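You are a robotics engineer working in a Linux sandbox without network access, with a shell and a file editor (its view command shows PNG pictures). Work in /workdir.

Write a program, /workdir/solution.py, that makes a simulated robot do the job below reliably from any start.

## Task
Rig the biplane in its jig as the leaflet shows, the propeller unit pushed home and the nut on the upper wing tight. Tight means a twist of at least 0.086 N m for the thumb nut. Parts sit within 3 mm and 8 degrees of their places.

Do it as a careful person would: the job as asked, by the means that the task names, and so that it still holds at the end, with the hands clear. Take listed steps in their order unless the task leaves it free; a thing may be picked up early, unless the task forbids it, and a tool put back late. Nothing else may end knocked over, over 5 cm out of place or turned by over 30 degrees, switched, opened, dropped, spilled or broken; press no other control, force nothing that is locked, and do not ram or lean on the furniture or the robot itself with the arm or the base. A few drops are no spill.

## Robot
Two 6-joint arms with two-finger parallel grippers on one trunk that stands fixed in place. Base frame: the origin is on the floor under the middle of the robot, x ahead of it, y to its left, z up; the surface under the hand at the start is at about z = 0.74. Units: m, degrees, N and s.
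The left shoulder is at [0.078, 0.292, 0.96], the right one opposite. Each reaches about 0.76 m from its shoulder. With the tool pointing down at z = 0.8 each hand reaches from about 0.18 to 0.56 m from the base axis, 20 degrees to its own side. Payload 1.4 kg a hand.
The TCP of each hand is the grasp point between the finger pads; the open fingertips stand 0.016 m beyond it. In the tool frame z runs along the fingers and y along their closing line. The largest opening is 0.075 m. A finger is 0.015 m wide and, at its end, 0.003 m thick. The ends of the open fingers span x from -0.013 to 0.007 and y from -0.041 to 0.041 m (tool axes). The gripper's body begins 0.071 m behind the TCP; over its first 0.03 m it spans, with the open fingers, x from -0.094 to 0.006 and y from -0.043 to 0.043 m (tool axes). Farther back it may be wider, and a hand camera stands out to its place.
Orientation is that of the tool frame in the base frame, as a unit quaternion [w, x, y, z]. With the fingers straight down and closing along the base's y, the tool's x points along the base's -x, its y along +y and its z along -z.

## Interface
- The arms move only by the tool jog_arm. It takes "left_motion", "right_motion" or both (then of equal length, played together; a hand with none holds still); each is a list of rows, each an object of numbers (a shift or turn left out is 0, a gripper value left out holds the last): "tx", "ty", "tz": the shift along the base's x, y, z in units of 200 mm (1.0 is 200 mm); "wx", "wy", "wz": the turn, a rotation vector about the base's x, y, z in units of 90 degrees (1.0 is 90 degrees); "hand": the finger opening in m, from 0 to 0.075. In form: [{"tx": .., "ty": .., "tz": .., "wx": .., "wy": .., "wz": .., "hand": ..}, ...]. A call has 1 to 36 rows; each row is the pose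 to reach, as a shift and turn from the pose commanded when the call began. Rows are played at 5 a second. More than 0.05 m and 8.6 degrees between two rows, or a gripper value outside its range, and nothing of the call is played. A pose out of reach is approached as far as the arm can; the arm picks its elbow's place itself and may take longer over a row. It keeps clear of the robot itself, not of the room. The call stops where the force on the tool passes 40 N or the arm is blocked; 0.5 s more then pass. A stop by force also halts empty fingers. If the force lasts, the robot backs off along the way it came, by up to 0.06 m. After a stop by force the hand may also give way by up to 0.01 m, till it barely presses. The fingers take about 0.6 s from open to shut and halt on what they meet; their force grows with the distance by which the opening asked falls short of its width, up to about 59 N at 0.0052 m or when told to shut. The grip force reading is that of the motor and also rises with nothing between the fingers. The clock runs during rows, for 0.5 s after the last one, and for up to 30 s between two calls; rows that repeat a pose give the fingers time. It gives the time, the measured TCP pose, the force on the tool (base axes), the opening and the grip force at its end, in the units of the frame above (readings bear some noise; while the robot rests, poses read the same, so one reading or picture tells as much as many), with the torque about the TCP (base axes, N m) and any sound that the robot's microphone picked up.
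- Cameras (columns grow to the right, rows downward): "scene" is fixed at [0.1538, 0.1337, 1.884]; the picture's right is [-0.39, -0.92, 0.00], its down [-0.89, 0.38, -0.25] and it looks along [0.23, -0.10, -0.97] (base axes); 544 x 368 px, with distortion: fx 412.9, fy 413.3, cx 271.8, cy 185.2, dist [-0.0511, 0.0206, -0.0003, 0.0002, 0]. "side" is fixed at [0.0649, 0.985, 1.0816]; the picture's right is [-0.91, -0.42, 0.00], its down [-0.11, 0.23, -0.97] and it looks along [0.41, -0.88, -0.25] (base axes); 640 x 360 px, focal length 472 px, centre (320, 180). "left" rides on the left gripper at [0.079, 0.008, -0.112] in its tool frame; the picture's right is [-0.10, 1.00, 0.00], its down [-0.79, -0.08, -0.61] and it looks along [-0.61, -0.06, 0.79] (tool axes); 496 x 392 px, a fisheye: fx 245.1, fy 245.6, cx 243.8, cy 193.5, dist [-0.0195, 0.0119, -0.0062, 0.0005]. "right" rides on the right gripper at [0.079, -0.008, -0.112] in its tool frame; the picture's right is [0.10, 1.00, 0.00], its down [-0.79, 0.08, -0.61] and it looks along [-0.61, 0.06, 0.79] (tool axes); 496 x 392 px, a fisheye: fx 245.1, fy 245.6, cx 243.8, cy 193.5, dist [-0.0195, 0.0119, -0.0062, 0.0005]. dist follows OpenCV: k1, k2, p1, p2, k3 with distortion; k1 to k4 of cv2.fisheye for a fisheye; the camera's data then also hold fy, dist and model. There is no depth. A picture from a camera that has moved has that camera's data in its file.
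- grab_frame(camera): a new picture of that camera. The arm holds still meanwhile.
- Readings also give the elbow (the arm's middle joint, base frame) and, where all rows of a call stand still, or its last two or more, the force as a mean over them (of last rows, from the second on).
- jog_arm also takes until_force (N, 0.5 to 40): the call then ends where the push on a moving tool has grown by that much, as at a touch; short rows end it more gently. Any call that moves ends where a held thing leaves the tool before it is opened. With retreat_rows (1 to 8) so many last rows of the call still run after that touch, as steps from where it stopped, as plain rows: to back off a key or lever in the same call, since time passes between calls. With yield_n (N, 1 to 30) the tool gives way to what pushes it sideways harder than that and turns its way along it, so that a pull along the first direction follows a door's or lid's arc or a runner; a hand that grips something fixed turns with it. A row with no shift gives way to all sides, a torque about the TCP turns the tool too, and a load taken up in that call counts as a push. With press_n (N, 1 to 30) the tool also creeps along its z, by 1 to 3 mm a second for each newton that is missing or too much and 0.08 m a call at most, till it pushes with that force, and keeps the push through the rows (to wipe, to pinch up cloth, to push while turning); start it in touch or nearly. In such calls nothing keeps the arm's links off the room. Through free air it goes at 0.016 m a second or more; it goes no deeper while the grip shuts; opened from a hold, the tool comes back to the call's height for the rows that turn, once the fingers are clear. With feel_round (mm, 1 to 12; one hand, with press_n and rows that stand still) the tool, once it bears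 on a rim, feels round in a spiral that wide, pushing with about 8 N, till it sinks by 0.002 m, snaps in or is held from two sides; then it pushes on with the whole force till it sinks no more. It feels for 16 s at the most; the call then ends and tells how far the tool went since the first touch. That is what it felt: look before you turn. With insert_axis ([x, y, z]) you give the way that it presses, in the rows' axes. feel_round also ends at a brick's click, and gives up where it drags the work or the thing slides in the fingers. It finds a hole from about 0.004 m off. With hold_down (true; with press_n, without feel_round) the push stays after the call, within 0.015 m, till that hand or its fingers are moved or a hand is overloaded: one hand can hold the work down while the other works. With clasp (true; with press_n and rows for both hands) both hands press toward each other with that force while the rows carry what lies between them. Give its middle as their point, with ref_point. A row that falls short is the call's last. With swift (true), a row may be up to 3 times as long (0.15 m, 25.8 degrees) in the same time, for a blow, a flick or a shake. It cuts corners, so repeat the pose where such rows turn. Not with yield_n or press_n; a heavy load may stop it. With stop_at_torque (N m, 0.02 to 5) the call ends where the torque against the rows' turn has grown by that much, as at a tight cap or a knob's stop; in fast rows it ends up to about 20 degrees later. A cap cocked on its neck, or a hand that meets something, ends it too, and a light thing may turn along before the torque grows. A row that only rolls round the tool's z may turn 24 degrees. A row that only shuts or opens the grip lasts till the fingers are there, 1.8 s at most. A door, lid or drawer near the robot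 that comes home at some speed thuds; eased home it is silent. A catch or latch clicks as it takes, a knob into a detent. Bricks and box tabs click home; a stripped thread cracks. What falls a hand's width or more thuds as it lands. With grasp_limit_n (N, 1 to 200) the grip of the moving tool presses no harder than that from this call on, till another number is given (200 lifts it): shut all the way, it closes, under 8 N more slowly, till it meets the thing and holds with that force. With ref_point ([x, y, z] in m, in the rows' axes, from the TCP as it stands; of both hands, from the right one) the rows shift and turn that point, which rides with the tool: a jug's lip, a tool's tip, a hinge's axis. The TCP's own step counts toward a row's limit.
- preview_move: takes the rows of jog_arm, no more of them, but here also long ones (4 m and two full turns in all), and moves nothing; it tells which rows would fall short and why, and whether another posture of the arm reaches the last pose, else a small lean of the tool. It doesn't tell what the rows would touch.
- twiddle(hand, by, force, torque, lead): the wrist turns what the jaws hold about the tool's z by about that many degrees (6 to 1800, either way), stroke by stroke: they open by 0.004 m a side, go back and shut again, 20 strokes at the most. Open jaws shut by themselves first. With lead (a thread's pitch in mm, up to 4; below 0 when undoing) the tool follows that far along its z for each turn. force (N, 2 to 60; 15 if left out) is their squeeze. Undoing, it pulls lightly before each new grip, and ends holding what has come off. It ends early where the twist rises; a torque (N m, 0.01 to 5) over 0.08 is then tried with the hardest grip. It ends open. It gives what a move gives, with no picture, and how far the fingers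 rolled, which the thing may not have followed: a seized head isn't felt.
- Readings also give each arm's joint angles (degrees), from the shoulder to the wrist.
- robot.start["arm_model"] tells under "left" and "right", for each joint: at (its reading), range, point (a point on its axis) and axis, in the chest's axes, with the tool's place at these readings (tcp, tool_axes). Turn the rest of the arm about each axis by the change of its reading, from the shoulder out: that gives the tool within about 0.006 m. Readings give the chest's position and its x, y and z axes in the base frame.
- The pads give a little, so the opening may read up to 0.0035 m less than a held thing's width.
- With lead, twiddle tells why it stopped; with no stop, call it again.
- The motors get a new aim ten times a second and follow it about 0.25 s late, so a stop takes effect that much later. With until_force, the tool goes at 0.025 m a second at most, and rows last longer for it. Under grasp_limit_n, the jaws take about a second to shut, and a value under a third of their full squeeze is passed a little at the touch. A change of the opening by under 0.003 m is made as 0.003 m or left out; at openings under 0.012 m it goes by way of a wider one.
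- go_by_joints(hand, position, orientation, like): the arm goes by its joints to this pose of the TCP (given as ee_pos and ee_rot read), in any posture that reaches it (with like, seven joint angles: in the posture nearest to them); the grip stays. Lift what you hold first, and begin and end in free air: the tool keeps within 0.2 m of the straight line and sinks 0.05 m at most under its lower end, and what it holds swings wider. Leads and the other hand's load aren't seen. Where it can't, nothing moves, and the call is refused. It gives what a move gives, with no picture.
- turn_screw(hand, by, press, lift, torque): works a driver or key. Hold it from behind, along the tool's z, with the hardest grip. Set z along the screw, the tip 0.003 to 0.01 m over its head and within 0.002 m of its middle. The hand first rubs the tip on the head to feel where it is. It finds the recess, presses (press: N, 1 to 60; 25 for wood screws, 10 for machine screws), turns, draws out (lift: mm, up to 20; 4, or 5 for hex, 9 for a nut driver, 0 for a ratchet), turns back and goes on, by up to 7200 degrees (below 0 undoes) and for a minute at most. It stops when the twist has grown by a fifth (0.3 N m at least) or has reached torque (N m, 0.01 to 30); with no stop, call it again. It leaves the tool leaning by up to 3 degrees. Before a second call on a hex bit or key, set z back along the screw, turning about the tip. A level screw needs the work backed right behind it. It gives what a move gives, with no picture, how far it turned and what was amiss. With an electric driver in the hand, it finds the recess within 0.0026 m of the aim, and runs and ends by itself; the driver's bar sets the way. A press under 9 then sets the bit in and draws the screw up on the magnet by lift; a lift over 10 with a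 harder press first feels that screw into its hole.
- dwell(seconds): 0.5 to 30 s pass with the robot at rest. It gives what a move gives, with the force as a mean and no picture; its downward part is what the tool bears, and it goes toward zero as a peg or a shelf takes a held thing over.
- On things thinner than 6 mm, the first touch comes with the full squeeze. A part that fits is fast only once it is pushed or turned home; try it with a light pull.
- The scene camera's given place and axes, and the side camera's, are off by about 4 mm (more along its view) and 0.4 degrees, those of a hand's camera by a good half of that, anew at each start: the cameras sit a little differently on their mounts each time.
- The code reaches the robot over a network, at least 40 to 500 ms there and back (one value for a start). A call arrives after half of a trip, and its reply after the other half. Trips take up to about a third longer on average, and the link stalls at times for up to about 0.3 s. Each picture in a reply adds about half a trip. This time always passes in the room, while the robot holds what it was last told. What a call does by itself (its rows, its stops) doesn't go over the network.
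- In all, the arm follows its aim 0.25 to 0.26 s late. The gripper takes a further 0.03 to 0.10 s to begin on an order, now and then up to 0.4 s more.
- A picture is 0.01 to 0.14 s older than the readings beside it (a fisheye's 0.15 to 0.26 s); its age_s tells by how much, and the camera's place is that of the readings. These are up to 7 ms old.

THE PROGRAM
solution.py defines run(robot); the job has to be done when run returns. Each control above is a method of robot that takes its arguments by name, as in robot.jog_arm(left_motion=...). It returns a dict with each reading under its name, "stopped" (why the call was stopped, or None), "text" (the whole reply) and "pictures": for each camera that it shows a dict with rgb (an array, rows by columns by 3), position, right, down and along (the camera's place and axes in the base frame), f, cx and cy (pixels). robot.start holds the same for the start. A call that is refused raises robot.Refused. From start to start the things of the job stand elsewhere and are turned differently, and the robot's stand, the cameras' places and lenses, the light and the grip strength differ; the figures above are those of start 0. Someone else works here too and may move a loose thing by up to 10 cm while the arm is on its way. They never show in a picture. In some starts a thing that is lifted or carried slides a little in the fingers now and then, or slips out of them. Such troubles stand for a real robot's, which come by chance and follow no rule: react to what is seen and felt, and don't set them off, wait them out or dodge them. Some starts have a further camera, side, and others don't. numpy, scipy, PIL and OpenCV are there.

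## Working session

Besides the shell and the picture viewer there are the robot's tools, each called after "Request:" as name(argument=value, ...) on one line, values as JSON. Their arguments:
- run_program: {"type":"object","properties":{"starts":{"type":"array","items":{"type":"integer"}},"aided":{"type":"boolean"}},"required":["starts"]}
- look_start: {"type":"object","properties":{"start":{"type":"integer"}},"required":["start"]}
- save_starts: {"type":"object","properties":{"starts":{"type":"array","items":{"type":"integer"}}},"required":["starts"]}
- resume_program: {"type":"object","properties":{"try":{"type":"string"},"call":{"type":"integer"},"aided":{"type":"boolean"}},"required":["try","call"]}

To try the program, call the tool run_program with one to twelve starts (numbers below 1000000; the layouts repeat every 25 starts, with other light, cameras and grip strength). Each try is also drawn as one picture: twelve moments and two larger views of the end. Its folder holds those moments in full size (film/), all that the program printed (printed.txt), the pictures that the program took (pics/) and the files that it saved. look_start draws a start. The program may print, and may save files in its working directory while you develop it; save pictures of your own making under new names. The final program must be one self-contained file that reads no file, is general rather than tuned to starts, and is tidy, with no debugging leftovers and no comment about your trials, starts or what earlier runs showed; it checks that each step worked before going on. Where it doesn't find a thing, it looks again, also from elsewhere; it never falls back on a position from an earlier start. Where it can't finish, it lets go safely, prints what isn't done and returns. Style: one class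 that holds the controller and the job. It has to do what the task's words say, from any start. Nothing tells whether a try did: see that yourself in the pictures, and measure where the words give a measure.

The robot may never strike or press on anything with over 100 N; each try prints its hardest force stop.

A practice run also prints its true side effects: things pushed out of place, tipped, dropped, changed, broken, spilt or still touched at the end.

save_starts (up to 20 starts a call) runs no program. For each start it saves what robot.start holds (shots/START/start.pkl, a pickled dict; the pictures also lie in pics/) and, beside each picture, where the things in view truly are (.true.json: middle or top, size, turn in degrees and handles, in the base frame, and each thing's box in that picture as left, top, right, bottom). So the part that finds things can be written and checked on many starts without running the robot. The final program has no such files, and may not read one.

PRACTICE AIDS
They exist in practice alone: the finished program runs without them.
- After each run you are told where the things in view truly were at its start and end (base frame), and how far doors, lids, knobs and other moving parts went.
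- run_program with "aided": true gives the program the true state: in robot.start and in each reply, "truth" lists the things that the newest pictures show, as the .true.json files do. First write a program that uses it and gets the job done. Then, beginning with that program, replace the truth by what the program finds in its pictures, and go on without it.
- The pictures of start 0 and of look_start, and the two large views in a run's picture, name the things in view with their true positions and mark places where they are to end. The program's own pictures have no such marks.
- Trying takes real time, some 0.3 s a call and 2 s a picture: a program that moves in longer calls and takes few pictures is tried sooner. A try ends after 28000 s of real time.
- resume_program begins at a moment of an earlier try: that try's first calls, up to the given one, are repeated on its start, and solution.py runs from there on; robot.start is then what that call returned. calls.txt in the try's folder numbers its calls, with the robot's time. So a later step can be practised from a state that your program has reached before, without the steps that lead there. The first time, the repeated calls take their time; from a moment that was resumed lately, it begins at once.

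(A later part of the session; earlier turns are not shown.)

```bash
cd /workdir; cat src/e_sense.py
```

```text
class Rigger:
    """The controller of both arms and the job."""

    def __init__(self, robot):
        self.robot, self.rng = robot, np.random.default_rng(0)
        self.nodes, self.state, self.covariance = {}, np.zeros(0), np.zeros((0, 0))
        self.shapes = {name: build(entry[0]()) for name, entry in FIXTURES.items()}
        self.shapes.update({name: build(part.model(), 5) for name, part in PARTS.items()})
        self.pieces = [Bag(link=link, jaw=jaw, shape=build(solids, spacing)) for link, jaw, spacing, solids in robot_pieces()]
        self.present, self.fitted, self.unsure, self.arms = [], [], set(), {}
        self.surveyed = self.tight = False
        start = robot.start
        self.lenses = {camera: lens_of(start["pictures"][camera]) for camera in HANDS + ("scene",)}
        self.add_node("scene", None, camera_pose(start["pictures"]["scene"]), six((5, 5, 10), 0.5))
        for hand in HANDS:
            shoulder = np.add(start["chest position"], start["arm_model"][hand]["point"][0] * (X + Y))
            self.add_node(hand + " base", None, pose(shoulder), six(12, 1))
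            errors = self.add_states(np.r_[np.array([1, 1.5, 1.5, 3, 3, 3, 0.01, 0.05, 0.1, 0.3, 0.4, 0.4]) * DEG, DRIFT])
            self.state[errors][6:12] = np.array([0, 0.05, 0.1, 0.6, 0.7, 0.5]) * DEG
            self.arms[hand] = Bag(base=pose(shoulder), errors=errors, q=None, command=None, width=OPEN, opening=OPEN, load=None,
                                  grip=None, friction=FRICTION.copy(), pulses=np.array([PULSE, PULSE]), offset=np.zeros(3))
            mount = inverse(self.read_pose(start, hand)) @ camera_pose(start["pictures"][hand])
            self.add_node(hand, hand + " tool", mount, six(1.8, 0.22))
        self.note(start)
        for name in self.shapes:
            self.add_node(name, None, pose(), six(1, 1))

    # ---- what is believed

    def add_states(self, sigmas):
        span = slice(len(self.state), len(self.state) + len(sigmas))
        self.state = np.r_[self.state, 0 * sigmas]
        self.covariance = np.pad(self.covariance, (0, len(sigmas)))
        self.covariance[span, span] = np.diag(sigmas**2)
        return span

    def learn(self, before, rows, misses, weights):
        """A step of the filter's iterated update.  Gives the covariance that it would leave."""
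        weighted = rows.T * weights
        learnt = np.linalg.solve(np.eye(len(before)) + self.covariance @ weighted @ rows, self.covariance)
        self.state = before + learnt @ weighted @ (misses + rows @ (self.state - before))
        return (learnt + learnt.T) / 2

    def add_node(self, name, parent, anchor, sigmas):
        self.nodes[name] = Bag(parent=parent, anchor=anchor, span=self.add_states(sigmas))

    def put(self, name, place, sigmas, parent=None):
        """Starts anew with the belief that a thing is at a pose, lying still or riding with a parent."""
        node = self.nodes[name]
        node.parent, node.anchor = parent, place if parent is None else inverse(self.where(parent)) @ place
        self.state[node.span], self.covariance[node.span], self.covariance[:, node.span] = 0, 0, 0
        self.loosen(name, sigmas)
        if name not in self.present:
            self.present.append(name)

    def loosen(self, name, sigmas):
        """Allows for a thing having shifted and turned about its middle, or about the pads that hold it."""
        node = self.nodes[name]
        middle = node.anchor[:3, :3] @ self.shapes[name].middle if name in self.shapes else np.zeros(3)
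        root = lever(node.anchor[:3, 3] - PAD if name in self.held() else -middle) * sigmas
        self.covariance[node.span, node.span] += root @ root.T

    def forget(self, name):
        if name in self.present:
            self.present.remove(name)

    def held(self):
        return [arm.load for arm in self.arms.values()]

    def riders(self, *names):
        """Some things and all that is fitted on them."""
        on_top = [other for other in self.fitted if self.nodes[other].parent in names]
        return list(names) + (self.riders(*on_top) if on_top else [])

    def flex(self, hand, q):
        """How far the links truly are from the motors' angles."""
        offset, sag, drift = self.state[self.arms[hand].errors].reshape(3, 6)
        return offset + drift + sag * weight_torques(links(np.eye(4), q + offset))

    def frames(self, hand, q=None):
        q = self.arms[hand].q if q is None else q
        return links(self.where(hand + " base"), q + self.flex(hand, q))

    def reach(self, hand, tools):
        """The motors' angles that truly bring the tool to poses."""
        q = joints_for(self.where(hand + " base"), tools)
        return q - self.flex(hand, q - self.state[self.arms[hand].errors][:6])

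    def where(self, name):
        if name.endswith(" tool"):
            return self.frames(name.split()[0])[6]
        node = self.nodes[name]
        own = shifted(node.anchor, self.state[node.span])
        return own if node.parent is None else self.where(node.parent) @ own

    def slopes(self, name):
        """How a thing shifts and turns about the origin with the filter's state."""
        if name is None:
            return np.zeros((6, len(self.state)))
        if name.endswith(" tool"):
            hand = name.split()[0]
            frames, out = self.frames(hand), self.slopes(hand + " base")
            twists = screws(frames)
            out[:, self.arms[hand].errors] = np.hstack([twists, twists * weight_torques(frames), twists])
            return out
        node = self.nodes[name]
        out, axes = self.slopes(node.parent), np.eye(3) if node.parent is None else self.where(node.parent)[:3, :3]
        out[:, node.span] = lever(-self.where(name)[:3, 3]) @ np.kron(np.eye(2), axes)
        return out

    def middle(self, name):
        return apply(self.where(name), self.shapes[name].middle)

    def doubt(self, name, reference="jig", covariance=None):
        """By how much a thing or a tool may be off from where it is believed to be beside another."""
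        point, radius = (self.middle(name), self.shapes[name].radius) if name in self.shapes else (self.where(name)[:3, 3], 0.03)
        slopes = np.r_[1, 1, 1, [0.6 * radius] * 3][:, None] * (lever(point) @ (self.slopes(name) - self.slopes(reference)))
        return np.sqrt(np.trace(slopes @ (self.covariance if covariance is None else covariance) @ slopes.T))

    @staticmethod
    def read_pose(reply, hand):
        return pose(reply[hand + "_ee_pos"], Rotation.from_quat(np.roll(reply[hand + "_ee_rot"], -1)).as_rotvec())

    def note(self, reply):
        """Takes in the readings of a reply."""
        for hand, arm in self.arms.items():
            q = (np.delete(reply[hand + "_joint angles"], 2) - [0, 0, 90, 0, 90, 0]) * JOINT_SIGNS[hand] * DEG
            frames, weights = links(arm.base, q), 1 / six(0.1, 0.05)
            system = np.vstack([weights[:, None] * (lever(frames[6, :3, 3]) @ screws(frames)), np.eye(6) / (0.035 * DEG)])
            misses = np.r_[weights * difference(self.read_pose(reply, hand), frames[6]), np.zeros(6)]
            self.assume(hand, q + np.linalg.lstsq(system, misses, rcond=None)[0])
            arm.width, (arm.bias, arm.band) = reply[hand + "_gripper_width"], self.friction(hand, arm.q)

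    def friction(self, hand, q):
        """The middles and half widths of the joints' dead bands at postures."""
        torques = np.abs(weight_torques(links(np.eye(4), q)))
        return [own + growth * torques for own, growth in zip(self.arms[hand].friction, LOAD_FRICTION)]

    def assume(self, hand, q):
        """Has the arm at these angles; what was learnt about its last posture fades with the way."""
        arm = self.arms[hand]
        way = 0 if arm.q is None else norm(q - arm.q)
        arm.q, drift = q, slice(arm.errors.stop - 6, arm.errors.stop)
        kept = np.exp(-way / 0.8 - 0.1 * min(way / (0.1 * DEG), 1)**2)
        self.state[drift] *= kept
        self.covariance[drift] *= kept
        self.covariance[:, drift] *= kept
        self.covariance[drift, drift] += np.diag(DRIFT**2) * (1 - kept**2)
        self.loosen(hand + " base", six(0.3, 0) * np.sqrt(way))

    def jolt(self, hand, size):
        """Allows for an arm having given way."""
        drift = slice(self.arms[hand].errors.stop - 6, self.arms[hand].errors.stop)
        self.covariance[drift, drift] += np.diag(size * DRIFT)**2

    # ---- seeing

    def arm_bodies(self, hand):
        frames, half = self.frames(hand), self.arms[hand].width / 2
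        return [(piece.shape, frames[piece.link] @ pose(piece.jaw * half * Y)) for piece in self.pieces]

    def bodies(self):
        """The shapes and poses of all that is known, and which of them have no edges to rely on."""
        bodies = [(self.shapes[name], self.where(name)) for name in self.present] + self.arm_bodies("left") + self.arm_bodies("right")
        return bodies, [i for i in range(len(bodies)) if i >= len(self.present) or self.present[i] == "leaflet"]

    def edges_of(self, camera, names, spacing):
        bodies, vague = self.bodies()
        wanted = [self.present.index(name) for name in names]
        return outline(bodies, wanted, self.lenses[camera], self.where(camera), spacing, [i for i in vague if i not in wanted])

    def edge_rows(self, camera, edges):
        """The edge points' pixels as now believed, and how they move along their normals with the state."""
        groups = [(edges.body == i, self.present[i]) for i in np.unique(edges.body)]
        points = np.zeros_like(edges.point)
        for k, name in groups:
            points[k] = apply(self.where(name), edges.point[k])
        pixels, slopes = edge_slopes(self.lenses[camera], self.where(camera), points, edges.normal)
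        rows, eye = np.zeros((len(points), len(self.state))), self.slopes(camera)
        for k, name in groups:
            rows[k] = slopes[k] @ (self.slopes(name) - eye)
        return pixels, slopes, rows

    def edge_noise(self, camera, edges, sigma=0.5):
        return (sigma**2 + (0.3 * MM * self.lenses[camera].focal[0] / edges.depth)**2) / edges.weight

    def shoot(self, camera):
        """Takes a picture; again, with new readings, if the arm has crept on since the last ones."""
        arm = self.arms.get(camera)
        for _ in range(3):
            picture = self.robot.grab_frame(camera=camera)["pictures"][camera]
            if not arm:
                break
            before, offset = arm.q, (links(arm.base, arm.q)[6] @ self.nodes[camera].anchor)[:3, 3] - picture["position"]
            if norm(offset - arm.offset) < 1.5 * MM:
                break
            self.note(self.robot.dwell(seconds=0.5))
            if norm(arm.q - before) < 0.2 * DEG:
                arm.offset = offset
                break
        return Bag(camera=camera, lens=self.lenses[camera], image=picture["rgb"].astype(np.float32), tint=np.zeros(3), seen={})

    def render(self, shot, stride, name=None):
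        """Pixels on a grid, all over the picture or round one thing, and what they are believed to show."""
        low, high = np.zeros(2), shot.lens.size
        if name:
            corners = project(shot.lens, apply(inverse(self.where(shot.camera)) @ self.where(name), self.shapes[name].corners))
            low, high = np.clip([corners.min(0), corners.max(0) + 1], 0, high)
            stride = max(stride, int(np.sqrt(np.prod(high - low) / 3000)))
        pixels = np.stack(np.meshgrid(*(np.arange(int(a), int(b), stride) for a, b in zip(low, high))), -1)
        bodies, vague = self.bodies()
        hit = cast(bodies, self.where(shot.camera), rays_of(shot.lens, pixels.reshape(-1, 2)))
        hit.pixel, hit.grid, hit.area = pixels.reshape(-1, 2), pixels.shape[:2], stride**2
        hit.vague = np.isin(hit.body, vague) | ~in_picture(shot.lens, hit.pixel)
        hit.seen = tone(shot.image[hit.pixel[:, 1], hit.pixel[:, 0]]) - shot.tint
        return hit

    def balance(self, shot):
        """Finds the picture's brightness and colour cast."""
        hit = self.render(shot, 11)
        usable = (hit.body >= 0) & ~hit.vague
        if usable.sum() > 10:
            shot.tint = shot.tint + np.median(hit.seen[usable] - tone(hit.colour[usable]), 0)

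    def fit(self, shot, names, least=0.3):
        """Fits things' edges to a picture and, if they fit well enough, learns from it.  Gives how well."""
        camera, before, covariance = shot.camera, self.state.copy(), self.covariance
        scale = 1
        for _ in range(3):
            edges = self.edges_of(camera, names, 9)
            if len(edges.depth) < 6:
                break
            _, slopes, _ = self.edge_rows(camera, edges)
            relative = self.slopes(names[0]) - self.slopes(camera)
            loose = relative @ covariance @ relative.T
            spread = scale * np.sqrt(np.mean(((slopes @ loose) * slopes).sum(1)))
            if spread < 0.8:
                break
            step = best_step(match(shot.image, edges, int(min(3 * spread + 3, 48)), shot.tint), slopes, scale**2 * loose, self.rng)
            self.state = self.state + covariance @ relative.T @ np.linalg.solve(loose + 1e-12 * np.eye(6), step)
            if spread < 4:
                break
            scale *= 0.3
        for reach, sigmas in ((5, (2, 1.4, 1)), (3, (1, 0.7, 0.6))):
            edges = self.edges_of(camera, names, 5)
            if len(edges.depth) < 6:
                self.state = before
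                return None
            match(shot.image, edges, reach, shot.tint)
            for sigma in sigmas:
                pixels, _, rows = self.edge_rows(camera, edges)
                miss, sure = choose(edges, ((pixels - edges.pixel) * edges.normal).sum(1), sigma)
                learnt = self.learn(before, rows, miss, sure / self.edge_noise(camera, edges, sigma))
        counts = np.minimum(edges.contrast / 0.4, 1) * edges.weight
        for i in np.unique(edges.body):
            k = edges.body == i
            shot.seen[self.present[i]] = Bag(count=counts[k].sum(), fit=counts[k] @ sure[k] / (counts[k].sum() + 1e-9))
        quality = counts @ sure / (counts.sum() + 1)
        if quality >= least:
            self.covariance = learnt
        else:
            self.state = before
        return quality

    def find_fingers(self, shot):
        """Learns how a hand's camera sits from where it sees the rims of the fingers."""
        hand, before = shot.camera, self.state.copy()
        rims = np.array(FINGER_RIMS) * MM + self.arms[hand].width / 2 * Y
        rims = np.concatenate([rims, rims[:, ::-1] * [1, -1, 1]])
        points = apply(self.where(hand + " tool"), np.linspace(rims[:, :-1], rims[:, 1:], 9).reshape(9, -1, 3))
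        middles = (points[1:] + points[:-1]).reshape(-1, 3) / 2
        sides = np.tile([tone(np.array(PAINTS["robot"])), [np.nan] * 3], (len(middles), 1, 1))
        for reach, sigma in ((9, 3), (6, 2), (4, 1.2), (3, 0.8)):
            ways = np.diff(project(shot.lens, apply(inverse(self.where(hand)), points)), axis=0).reshape(-1, 2)
            normals = unit(ways)[:, ::-1] * [-1, 1]
            pixels, slopes = edge_slopes(shot.lens, self.where(hand), middles, normals)
            edges = match(shot.image, Bag(pixel=pixels, normal=normals, length=8 * norm(ways), sides=sides), reach, shot.tint)
            miss, sure = choose(edges, np.zeros(len(pixels)), sigma)
            learnt = self.learn(before, slopes @ (self.slopes(hand + " tool") - self.slopes(hand)), miss, sure / sigma**2)
        self.covariance = learnt

    def look(self, camera):
        """Takes a picture and learns from all the things that it shows."""
        shot = self.shoot(camera)
        self.balance(shot)
        parts = [name for name in self.present if name in PARTS]
        for name in parts:
            self.loosen(name, six(0.04, 0.03))
        doubts = {name: self.doubt(name) for name in self.present if name != "jig"}
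        steady = ["jig"] + [name for name in doubts if doubts[name] < 1.5 * MM and name not in self.held() + ["leaflet"]]
        shot.quality = self.fit(shot, steady, 0.35)
        if shot.quality is not None and shot.quality < 0.35 and camera in HANDS:
            self.jolt(camera, 3)
            shot.quality = self.fit(shot, steady)
        self.balance(shot)
        for name in sorted(doubts, key=lambda name: name in PARTS):
            if name not in steady:
                self.fit(shot, [name], 0.4)
        for name in parts:
            if name in shot.seen and shot.seen[name].count > 8:
                if shot.seen[name].fit < 0.35 or name in self.held():
                    self.refit(shot, name)
                if name in self.fitted and name != "nut" and not self.is_home(name, 0.5 * MM):
                    self.reseat(shot, name)
        self.unsure |= {name for name in parts if name in shot.seen and shot.seen[name].count > 12 and shot.seen[name].fit < 0.2}
        return shot

    def refit(self, shot, name):
        """Tries whether a part fits a picture clearly better if it is taken to have moved."""
        covariance, seen = self.covariance.copy(), shot.seen[name]
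        least = max(1.25 * seen.fit, 0.55 if name in self.fitted and name not in PLANE else 0.38)
        sigmas = six((0.7, 0.3, 0.7), (1, 2, 1)) if name in self.held() else six(0.7, 1.5)
        for size in (1, 4.5)[:1 + (seen.fit < 0.35)]:
            self.loosen(name, size * sigmas)
            if (self.fit(shot, [name], least) or 0) >= least:
                return
        self.covariance, shot.seen[name] = covariance, seen

    def reseat(self, shot, name):
        """Takes a part to be in its seat if that fits a picture as well as the present belief."""
        state, covariance, node, seen = self.state.copy(), self.covariance.copy(), Bag(**vars(self.nodes[name])), shot.seen[name]
        self.put(name, self.seat_of(name), six(0.4, 0.8), SEATS[name].on)
        if self.fit(shot, [name], 0) is None or shot.seen[name].fit < max(0.95 * seen.fit, 0.3):
            self.state, self.covariance, self.nodes[name], shot.seen[name] = state, covariance, node, seen
        log("reseat", name, "%.2f %.2f" % (seen.fit, shot.seen[name].fit), self.gaps(name).ravel() / MM)

    @staticmethod
    def sees(shot, name):
        """Whether a picture bears out that a thing is where it is believed to be."""
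        return name in shot.seen and shot.seen[name].count > 5 and shot.seen[name].fit > 0.3

    def evidence(self, shot, name):
        """For each of a part's paints, how much better each pixel fits it than what lies behind; and that scene."""
        self.forget(name)
        behind = self.render(shot, 2)
        expected = tone(behind.colour).reshape(behind.grid + (3,))
        seen = tone(cv2.blur(shot.image, (2, 2), anchor=(0, 0))[::2, ::2]) - shot.tint
        usual = np.nan_to_num([mismatch(seen, np.roll(expected, (i, j), (0, 1))) for i, j in ((0, 0), (1, 0), (-1, 0), (0, 1), (0, -1))], nan=3).min(0)
        usable = ~behind.vague.reshape(behind.grid)
        return {paint: np.clip(np.minimum(usual, 6) - np.minimum(mismatch(seen, tone(0.9 * np.array(PAINTS[paint]))), 6), -4, 4) * usable
                for paint in set(self.shapes[name].paints)}, behind

    def search(self, shot, name, near=None):
        """Looks for a loose part in a picture, anywhere on the bench or near a point, in all the ways that it can lie.
        Gives whether it was found."""
        shape, part, eye = self.shapes[name], PARTS[name], self.where(shot.camera)
        believed = [self.where(name)] if self.sees(shot, name) else []
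        evidence, behind = self.evidence(shot, name)
        spots = apply(eye, rays_of(shot.lens, behind.pixel + 0.5) * behind.depth[:, None])
        odds = np.maximum(cv2.blur(evidence[part.paint], (2, 2)).ravel() - 0.8, 0)**2
        odds *= (norm(np.maximum(np.abs(spots - self.middle("bench")) - np.ptp(self.shapes["bench"].corners, axis=0) / 2, 0)) < 0.12)
        if near is not None:
            odds *= norm(spots - near) < shape.radius + 0.06
        if odds.sum() < 4 and not believed:
            return False
        terrain, some = self.terrain(), self.rng.permutation(len(shape.skin))[:120]
        points, paints = shape.skin[some], shape.skin_paints[some]

        def rest(places):
            world = apply(places, points)
            places[:, 2, 3] += (np.maximum(height_at(terrain, world), TABLE) - world[..., 2]).max(1)
            return places

        def merit(places):
            pixels = np.rint(project(shot.lens, apply(inverse(eye) @ places, points)) / 2 - 0.25).astype(int)
            u, v = np.clip(pixels, 0, np.array(behind.grid[::-1]) - 1).transpose(2, 0, 1)
            return sum(evidence[paint][v[:, paints == paint], u[:, paints == paint]].sum(1) for paint in set(paints))

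        choices = [self.try_pose(shot, name, place, evidence, 2) for place in believed]
        for up, tilt in itertools.product(part.ups, (0, 5)) if odds.sum() >= 4 else ():
            n = 2500
            places = turned(Z, self.rng.uniform(0, 2 * np.pi, n)) @ upright(up)
            spot, anchor = spots[self.rng.choice(len(odds), n, p=odds / odds.sum())], self.rng.choice(points[paints == part.paint], n)
            ray = eye[:3, 3] - spot
            for _ in range(2):
                held = (places @ np.c_[anchor, np.ones(n)][..., None])[:, :3, 0]
                lift = np.clip(held[:, 2] - spot[:, 2], 0, 0.08) / ray[:, 2]
                places[:, :3, 3] += spot + lift[:, None] * ray - held
                places = rest(places)
            for size in (1, 0.6, 0.35, 0.2):
                elite = places[np.argsort(-merit(places))[:30]]
                steps = self.rng.normal(size=(360, 6)) * six((5, 5, 0), (tilt, tilt, 12)) * size
                centred = shifted(np.repeat(elite, 12, 0) @ pose(shape.middle), steps) @ pose(-shape.middle)
                places = np.concatenate([elite, rest(centred)])
            choices.append(self.try_pose(shot, name, places[merit(places).argmax()], evidence, 1 + 0.6 * tilt))
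        best = max(choices, key=lambda choice: choice.merit)
        self.forget(name)
        if best.merit > 0:
            self.put(name, best.place, six(1, 2))
            self.covariance[self.nodes[name].span, self.nodes[name].span] += best.covariance
        return best.merit > 0

    def try_pose(self, shot, name, place, evidence, tilt):
        """Fits a part from a guessed pose, leaving the beliefs about all else as they are, and rates it.
        Upright poses count for more, and so do those that are given less leave to tilt."""
        span, coarse = self.nodes[name].span, max(1, norm(place[:3, 3] - self.where(shot.camera)[:3, 3]) / 0.5)
        self.put(name, place, six((3 * coarse, 3 * coarse, 0.4 * tilt), (tilt, tilt, 6)))
        state, covariance = self.state.copy(), self.covariance.copy()
        quality = self.fit(shot, [name], 0) or 0
        hit = self.render(shot, 1, name)
        own = (hit.body == self.present.index(name)) & in_picture(shot.lens, hit.pixel)
        paints, (u, v) = np.array(self.shapes[name].paints)[hit.face[own]], hit.pixel[own].T // 2
        total = sum(evidence[paint][v[paints == paint], u[paints == paint]].sum() for paint in set(paints))
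        odds = (1 if place[2, 2] > 0.8 else 0.8) * (1 - 0.04 * tilt)
        choice = Bag(place=self.where(name), covariance=self.covariance[span, span], merit=(total - 0.4 * own.sum()) * hit.area * quality * odds)
        self.state, self.covariance = state, covariance
        return choice
```

```bash
cd /workdir; cat src/f_move.py src/g_nut.py
```

```text
    # ---- moving

    def terrain(self, *without, extra=()):
        """The height map of the room, the fixtures and the parts that lie still."""
        bodies = [(build(room()), pose())]
        if "bench" in self.present:
            (x0, y0, _), (x1, _, _) = self.shapes["bench"].corners.min(0) / MM, self.shapes["bench"].corners.max(0) / MM
            beyond = [box(x1 + 20, x1 + 300, -900, 900, 0, 900, "grey"), box(x0 - 100, x1, y0 - 600, y0 - 25, 0, 30, "grey"),
                      box(x1 - 190, x1, y0 - 600, y0 - 50, 0, 300, "grey")]
            bodies.append((build(beyond), self.where("bench")))
        bodies += [(self.shapes[name], self.where(name)) for name in self.present if name not in self.riders(*without, *filter(None, self.held()))]
        return height_map(bodies + list(extra))

    def skins(self, hand, frames, width, load=True):
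        """The skin points of an arm at many postures, piece by piece, the coarsest first, with their spacing."""
        for piece in sorted(self.pieces, key=lambda piece: -piece.shape.spacing):
            yield piece, frames[..., piece.link, :, :] @ pose(np.multiply.outer(piece.jaw * width / 2, Y))
        name = self.arms[hand].load
        if name and load:
            yield Bag(link=6, jaw=0, shape=self.shapes[name]), frames[..., 6, :, :] @ inverse(self.where(hand + " tool")) @ self.where(name)

    def fits(self, hand, q, terrain, margin, width=None, load=True, floor=None):
        """Which postures keep a margin from the terrain to the sides and, unless given a floor margin, below."""
        width = self.arms[hand].width if width is None else width
        good = joint_room(q) > 0
        index = np.flatnonzero(good)
        frames, alive = self.frames(hand, q[index]), np.ones(len(index), bool)
        for piece, places in self.skins(hand, frames, np.broadcast_to(width, len(q))[index], load):
            if piece.link > 1 and alive.any():
                spacing, points = piece.shape.spacing, apply(places[alive], piece.shape.skin)
                below = (margin if floor is None else floor) + 0.25 * max(spacing - 5 * MM, 0)
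                alive[alive] = (points[..., 2] - height_at(terrain, points, margin + 0.45 * spacing)).min(1) > below
        good[index] = alive
        return good

    def apart(self, hand, q, gap=0.025, other_q=None, width=None):
        """Which postures keep a gap from the other arm."""
        other, good = OTHER[hand], np.ones(len(q), bool)
        skins = self.skins(other, self.frames(other, other_q), np.array(self.arms[other].width))
        tree = cKDTree(np.vstack([apply(place, piece.shape.skin) for piece, place in skins]))
        for piece, places in self.skins(hand, self.frames(hand, q), np.full(len(q), self.arms[hand].width if width is None else width)):
            shape, need = piece.shape, gap + 0.3 * piece.shape.spacing
            close = np.flatnonzero(good & (tree.query(apply(places, shape.middle))[0] < shape.radius + need))
            if len(close):
                points = apply(places[close], shape.skin[::max(1, int((0.012 / shape.spacing)**2))])
                good[close] = tree.query(points, distance_upper_bound=need)[0].min(1) >= need
        return good

    def send(self, hand, targets, opening=None, **options):
        """Plays commanded joint angles as rows.  Gives whether all were played."""
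        arm, tools = self.arms[hand], []
        arm.opening = arm.opening if opening is None else opening
        for target in np.clip(targets, JOINT_LOW - 2.5 * DEG, JOINT_HIGH + 2.5 * DEG):
            ends = links(arm.base, np.array([tools[-1] if tools else arm.command, target]))[:, 6]
            step = difference(*ends)
            count = int(max(norm(step[:3]) / 0.046, norm(step[3:]) / (8 * DEG))) + 1
            tools += list(np.linspace(tools[-1] if tools else arm.command, target, count + 1)[1:])
        for first in range(0, len(tools), 36):
            batch = np.array(tools[first:first + 36])
            origin, rows = links(arm.base, arm.command)[6], []
            for tool in links(arm.base, batch)[:, 6]:
                row = difference(tool, origin) / six(200, 90)
                rows.append(dict(zip(("tx", "ty", "tz", "wx", "wy", "wz"), map(float, row)), hand=float(arm.opening)))
            reply = self.robot.jog_arm(**{hand + "_motion": rows}, **options)
            self.note(reply)
            arm.command = batch[-1]
            halted = reply["stopped"] or "out of reach" in reply["text"]
            if halted:
                self.resume(hand, arm.q)
            self.check_loads()
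            if halted:
                return False
        return True

    def check_loads(self):
        """Notices when jaws have lost their part, and expects that to lie below them."""
        for arm in self.arms.values():
            if arm.load and arm.width < 0.6 * arm.grip.width:
                name, place = arm.load, pose(-self.clearance(arm.load) * Z) @ self.where(arm.load)
                arm.load = None
                self.put(name, place, six(3, 7))
                self.unsure.add(name)
                raise RuntimeError(f"the {name} slipped out of the fingers")

    def clearance(self, name):
        """How far a part in a hand is above what lies below it."""
        points = apply(self.where(name), self.shapes[name].skin)
        return max((points[:, 2] - np.maximum(height_at(self.terrain(), points), TABLE)).min(), 0)

    def resume(self, hand, q):
        """Goes to a posture by an absolute order, so that the commanded pose is known again."""
        arm = self.arms[hand]
        tool = links(arm.base, q)[6]
        like = np.insert(q / DEG * JOINT_SIGNS[hand] + [0, 0, 90, 0, 90, 0], 2, 0)
        turn = np.roll(Rotation.from_matrix(tool[:3, :3]).as_quat(), 1)
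        try:
            self.note(self.robot.go_by_joints(hand=hand, position=tool[:3, 3].tolist(), orientation=turn.tolist(), like=like.tolist()))
            arm.command = q
        except self.robot.Refused:
            arm.command = arm.q

    def glide(self, hand, path, pace=1.0, learn=True):
        """Goes through postures, leading each joint by its friction, and comes to rest without a push left."""
        arm = self.arms[hand]
        path = np.vstack([arm.q, path])
        tools = links(arm.base, path)[:, 6]
        lengths = [max(norm(step[:3]) / 0.036, norm(step[3:]) / (6 * DEG), np.abs(b - a).max() / (6 * DEG))
                   for step, a, b in zip(map(difference, tools[1:], tools[:-1]), path[:-1], path[1:])]
        marks = np.r_[0, np.cumsum(lengths) + 1e-9 * np.arange(1, len(path))]
        count = int(1.35 * marks[-1] / pace) + 2
        times = np.linspace(0, 1, count + 1)
        times = marks[-1] * (times - 0.3 * np.sin(2 * np.pi * times) / np.pi)
        goals = np.stack([np.interp(times, marks, joint) for joint in path.T], 1)
        ahead = np.clip(np.diff(goals, axis=0) / np.diff(times)[:, None] * min(marks[-1], 1) / (0.3 * DEG), -1, 1)
        bias, band = self.friction(hand, goals[1:])
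        rows = goals[1:] + bias + ahead * band
        done = self.send(hand, list(rows) + [rows[-1]] * 2 + [path[-1] + bias[-1]])
        if done and learn:
            self.learn_friction(hand, path[-1], ahead[-1] * (np.abs(path[-1] - path[-2]) > 1 * DEG))
        return done

    def learn_friction(self, hand, goal, ways):
        """Corrects the leads by how far the joints that ran these ways fell short of a goal."""
        arm = self.arms[hand]
        short = np.clip(goal - arm.q, -1 * DEG, 1 * DEG) * (np.abs(ways) > 0.99)
        arm.friction = np.clip(arm.friction + 0.12 * np.array([short, short * ways]), FRICTION - 0.5 * DEG, FRICTION + 0.8 * DEG)

    def route_is_free(self, hand, path, terrain, margin, care):
        """Whether a path of postures is free, with a margin that narrows toward its two ends, the more with less care."""
        q = np.vstack([np.linspace(a, b, int(np.abs(b - a).max() / (1.2 * DEG)) + 2) for a, b in zip(path[:-1], path[1:])])
        tools = self.frames(hand, q)[:, 6]
        ends = np.min([norm(tools[:, :3, 3] - end[:3, 3]) + 0.05 * norm(rotvec(tools @ inverse(end))) for end in tools[[0, -1]]], 0)
        zones = np.digitize(ends, (0.008 / care, 0.022, 0.036, 0.052))
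        margins = {4: (margin, 0.02), 3: (0.008, 0.016), 2: (0.005, 0.012), 1: (0.002, 0.012 * care)}
        return (all(self.fits(hand, q[zones == zone], terrain, side * care).all() for zone, (side, _) in margins.items())
                and all(self.apart(hand, q[zones == zone][::2], gap * care).all() for zone, (_, gap) in margins.items()))

    def set_jaws(self, hand, opening):
        """Opens or shuts empty jaws, after drawing back to where they have room.  Gives whether that could be done."""
        arm, tool, terrain = self.arms[hand], self.where(hand + " tool"), self.terrain()
        if abs(opening - arm.opening) < 1 * MM:
            return True
        widths = np.linspace(arm.width, opening, 8)
        for up, back in ((0, 0), (0.02, 0.01), (0, 0.04), (0.05, 0.02), (0.03, 0.08), (0.1, 0.03)):
            q = np.tile(self.reach(hand, pose(up * Z) @ tool @ pose(-back * Z)), (8, 1))
            if self.fits(hand, q, terrain, 6 * MM, widths).all() and self.apart(hand, q, 0.012, width=widths).all():
                if up + back == 0 or self.travel(hand, q[0]):
                    return self.send(hand, [arm.command] * 3, opening)
        return self.park(hand) and self.send(hand, [arm.command] * 3, opening)

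    def travel(self, hand, goal, opening=None):
        """Goes to a posture by a free way, with the jaws set first if an opening is given.  Gives whether it got there."""
        if opening is not None and not self.set_jaws(hand, opening):
            return False
        terrain = self.terrain()
        start, margin = self.arms[hand].q, 0.012 + min(2 * self.doubt(hand + " tool"), 0.03)
        back, home = np.array([0, -1, 0.2, 0.8, 0, 0]), PARKED * [np.sign(self.arms[hand].base[1, 3]), 1, 1, 1, 1, 1]
        for care, attempt in itertools.product((1, 0.5), range(70)):
            vias = []
            if attempt:
                wild = min(attempt / 30, 1.5) * (attempt > 4)
                for end in (start, goal):
                    via = end + back * DEG * (5 * attempt if attempt <= 4 else self.rng.uniform(4, 30)) + self.rng.normal(size=6) * 8 * DEG * wild
                    vias.append(np.clip(via, JOINT_LOW + 0.02, JOINT_HIGH - 0.02))
                if attempt > 20 and attempt % 2:
                    vias.insert(1, np.r_[np.mean(vias, 0)[0], home[1:4], np.mean(vias, 0)[4:]] + self.rng.normal(size=6) * 8 * DEG)
            if self.route_is_free(hand, [start] + vias + [goal], terrain, margin, care):
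                return self.glide(hand, vias + [goal])
        return False

    def park(self, hand):
        home = PARKED * [np.sign(self.arms[hand].base[1, 3]), 1, 1, 1, 1, 1]
        return norm(self.arms[hand].q - home) < 0.1 or self.travel(hand, home)

    def clear(self, hand):
        """Gets the other arm out of a hand's way, if need be after this one."""
        return self.park(OTHER[hand]) or self.park(hand) and self.park(OTHER[hand])

    def viewpoints(self, hand, target, names, reference="jig", distances=(0.13, 0.22)):
        """Free postures for a hand's camera to look at a point, those first that would tell most about some things."""
        unknown = [] if "fuselage" in self.present else [(build([box(-150, 330, -460, 300, 0, 100, "grey")]), self.where("bench"))]
        n, arm, terrain = 2500, self.arms[hand], self.terrain(extra=unknown)
        offset = target - arm.base[:3, 3]
        turns = (turned(Z, np.arctan2(offset[1], offset[0])) @ turned(Y, self.rng.uniform(10, 120, n) * DEG)
                 @ turned(Z, self.rng.uniform(-70, 70, n) * DEG) @ turned(X, self.rng.uniform(-115, 115, n) * DEG) @ FLANGE)
        rays = unit(np.c_[self.rng.uniform(-0.45, 0.45, n), self.rng.uniform(-0.65, -0.15, n), np.ones(n)])
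        local = apply(self.nodes[hand].anchor, rays * self.rng.uniform(*distances, n)[:, None])
        turns[:, :3, 3] = target - (turns[:, :3, :3] @ local[..., None])[..., 0]
        q = self.reach(hand, turns)
        q = q[joint_room(q) > 4 * DEG][:900]
        q = q[self.fits(hand, q, terrain, 0.014 + min(2 * self.doubt(hand + " tool"), 0.03))][:150]
        q = q[self.apart(hand, q, 0.04)][:30]
        return q[np.argsort(self.doubts_from(hand, q, target, names, reference) * (1 + 0.04 * norm(q - arm.q)))]

    def doubts_from(self, hand, postures, target, names, reference):
        """The doubt about some things near a point that would be left after a look from each posture."""
        nearby = [name for name in self.present if name in names + [reference]
                  or name not in ("bench", "leaflet") and norm(self.middle(name) - target) < 0.2]
        arm, doubts = self.arms[hand], []
        here, state, covariance = arm.q, self.state, self.covariance
        for posture in postures:
            self.state, self.covariance, arm.q = state.copy(), covariance.copy(), here
            self.assume(hand, posture)
            learnt = self.forecast(hand, nearby)
            doubts.append(sum(self.doubt(name, reference, learnt) for name in names))
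        self.state, self.covariance, arm.q = state, covariance, here
        return np.array(doubts)

    def forecast(self, camera, names):
        """The covariance that a picture of these things would leave."""
        edges = self.edges_of(camera, names, 10)
        if not len(edges.depth):
            return self.covariance
        rows = self.edge_rows(camera, edges)[2]
        weighted = rows.T * np.minimum(edges.contrast / 0.5, 1)**2 / self.edge_noise(camera, edges)
        return np.linalg.solve(np.eye(len(self.state)) + self.covariance @ weighted @ rows, self.covariance)

    def view(self, hand, target, names, **options):
        """Brings a hand's camera to a good place for a look at a point.  Gives whether it got there."""
        if self.arms[hand].load is None:
            self.set_jaws(hand, OPEN)
        return any(self.travel(hand, q) for q in self.viewpoints(hand, target, names, **options)[:4])


    # ---- the nut

    def stroke(self, hand, tool, posture):
        """Postures that turn the tool clockwise round the stud, to both sides of a pose, by the turret and the wrist alone;
        the other joints stay as in a given posture.  Gives them and how far they make the tool tilt or rise."""
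        seat, used = self.seat_of("nut"), [0, 3, 4, 5]
        about = lever(apply(seat, NUT_GRIP))
        goals, weights = seat @ turned(Z, np.linspace(0.5, -0.5, 9) * STROKE) @ tool, np.diag([1, 1, 0.1, 0.005, 0.005, 0.03]) @ about
        path = self.reach(hand, goals)
        path[:, 3] += (path[:, 1:3] - posture[1:3]).sum(1)
        path[:, 1:3] = posture[1:3]
        for _ in range(4):
            frames = self.frames(hand, path)
            misses = np.array([lever(-place[:3, 3]) @ difference(goal, place) for goal, place in zip(goals, frames[:, 6])])
            path[:, used] += (np.linalg.pinv((weights @ screws(frames))[..., used]) @ (misses @ weights.T)[..., None])[..., 0]
        return path, norm(misses @ about.T * [1, 1, 1, 0.03, 0.03, 0.03]).max()

    def stance(self):
        """Chooses a hand and its pose, relative to the nut's seat, at the middle of the turning strokes."""
        seat, terrain, choices = self.seat_of("nut"), self.terrain("nut"), []
        for hand, lean, side in itertools.product(HANDS, np.arange(10, 50, 4) * DEG, np.arange(-30, 31, 15) * DEG):
            x, y, _ = -apply(inverse(seat), self.arms[hand].base[:3, 3])
            beyond = (NUT_GRIP[2] + THREAD - 2.5 * MM - 8 * MM * np.sin(lean)) / np.cos(lean)
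            tool = pose(NUT_GRIP) @ turned(Z, np.arctan2(y, x) + side) @ turned(Y, np.pi - lean) @ pose((1 * MM, 0, beyond - 16 * MM))
            q = self.reach(hand, seat @ turned(Z, np.array([-0.35, 0, 0.35]) * STROKE) @ tool)
            if joint_room(q).min() > 2 * DEG:
                path, wobble = self.stroke(hand, tool, q.mean(0))
                if joint_room(path).min() > 4 * DEG and self.fits(hand, path, terrain, 4 * MM, NUT_OPENING, False, 0.5 * MM).all():
                    choices.append((wobble + 0.1 * MM * max(12 - joint_room(q).min() / DEG, 0), hand, tool, q.mean(0)))
        if not choices:
            raise RuntimeError("the nut is out of reach")
        return min(choices, key=lambda choice: choice[0])[1:]

    def turn_nut(self, hand, tool, squeeze, steps):
        """Gives the nut a stroke or its first steps.  The fingers slip before the thread is harmed.  Gives the twist met."""
        arm = self.arms[hand]
        self.loosen("nut", six(0.3, 0.5))
        self.look(hand)
        seat = self.seat_of("nut")
        for _ in range(6):
            path = self.stroke(hand, tool, arm.q)[0][:steps + 1]
            goal = self.frames(hand, path[0])[6]
            goal[2, 3] = (seat @ tool)[2, 3]
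            if self.correct(hand, goal, np.diag([1, 1, 0.55, 0, 0, 0]) @ lever(apply(seat, NUT_GRIP)), 1.3 * MM, (0, 2, 3, 4)):
                break
        self.send(hand, [arm.command] * 6, 0, grasp_limit_n=squeeze)
        held = arm.width > 0.016 and self.glide(hand, path[1:], learn=False) and arm.width > 0.016
        twist = (STIFFNESS * (path[-1] - arm.q)) @ (path[-1] - path[-2]) / (STROKE / 8)
        log("stroke %d twist %.3f" % (squeeze, twist), "width %.1f" % (arm.width / MM), "nut", self.gaps("nut")[0] / MM, "tip", apply(inverse(seat) @ self.where(hand + " tool"), FINGERTIP.mean(0)) / MM)
        self.send(hand, [arm.q + arm.bias] * 2, NUT_OPENING)
        if not held:
            self.lift(hand)
            raise RuntimeError("the fingers lost the nut")
        self.glide(hand, path[-2::-1])
        return twist

    def tighten(self):
        """Runs the nut down its stud till it resists, and then gives it a short, firm stroke."""
        hand, tool, posture = self.stance()
        log("stance", hand, posture / DEG)
        if not self.clear(hand) or not self.travel(hand, self.reach(hand, pose(0.03 * Z) @ self.frames(hand, self.stroke(hand, tool, posture)[0][0])[6]), NUT_OPENING):
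            raise RuntimeError("there is no way to the nut")
        self.look(hand)
        self.settle(hand, self.frames(hand, self.stroke(hand, tool, posture)[0][0])[6], 1.2 * MM)
        self.checkpoint("stance")
        snug = False
        for count in range(45):
            twist = self.turn_nut(hand, tool, 24 + count // 10, 3) if snug else self.turn_nut(hand, tool, 16 + count // 10, 8)
            self.tight = snug and twist > 0.13 and self.height("nut") < 1.8 * MM - THREAD
            if self.tight:
                break
            snug = twist > 0.085
        self.lift(hand)
        if not self.tight:
            raise RuntimeError("the nut isn't tight")
```

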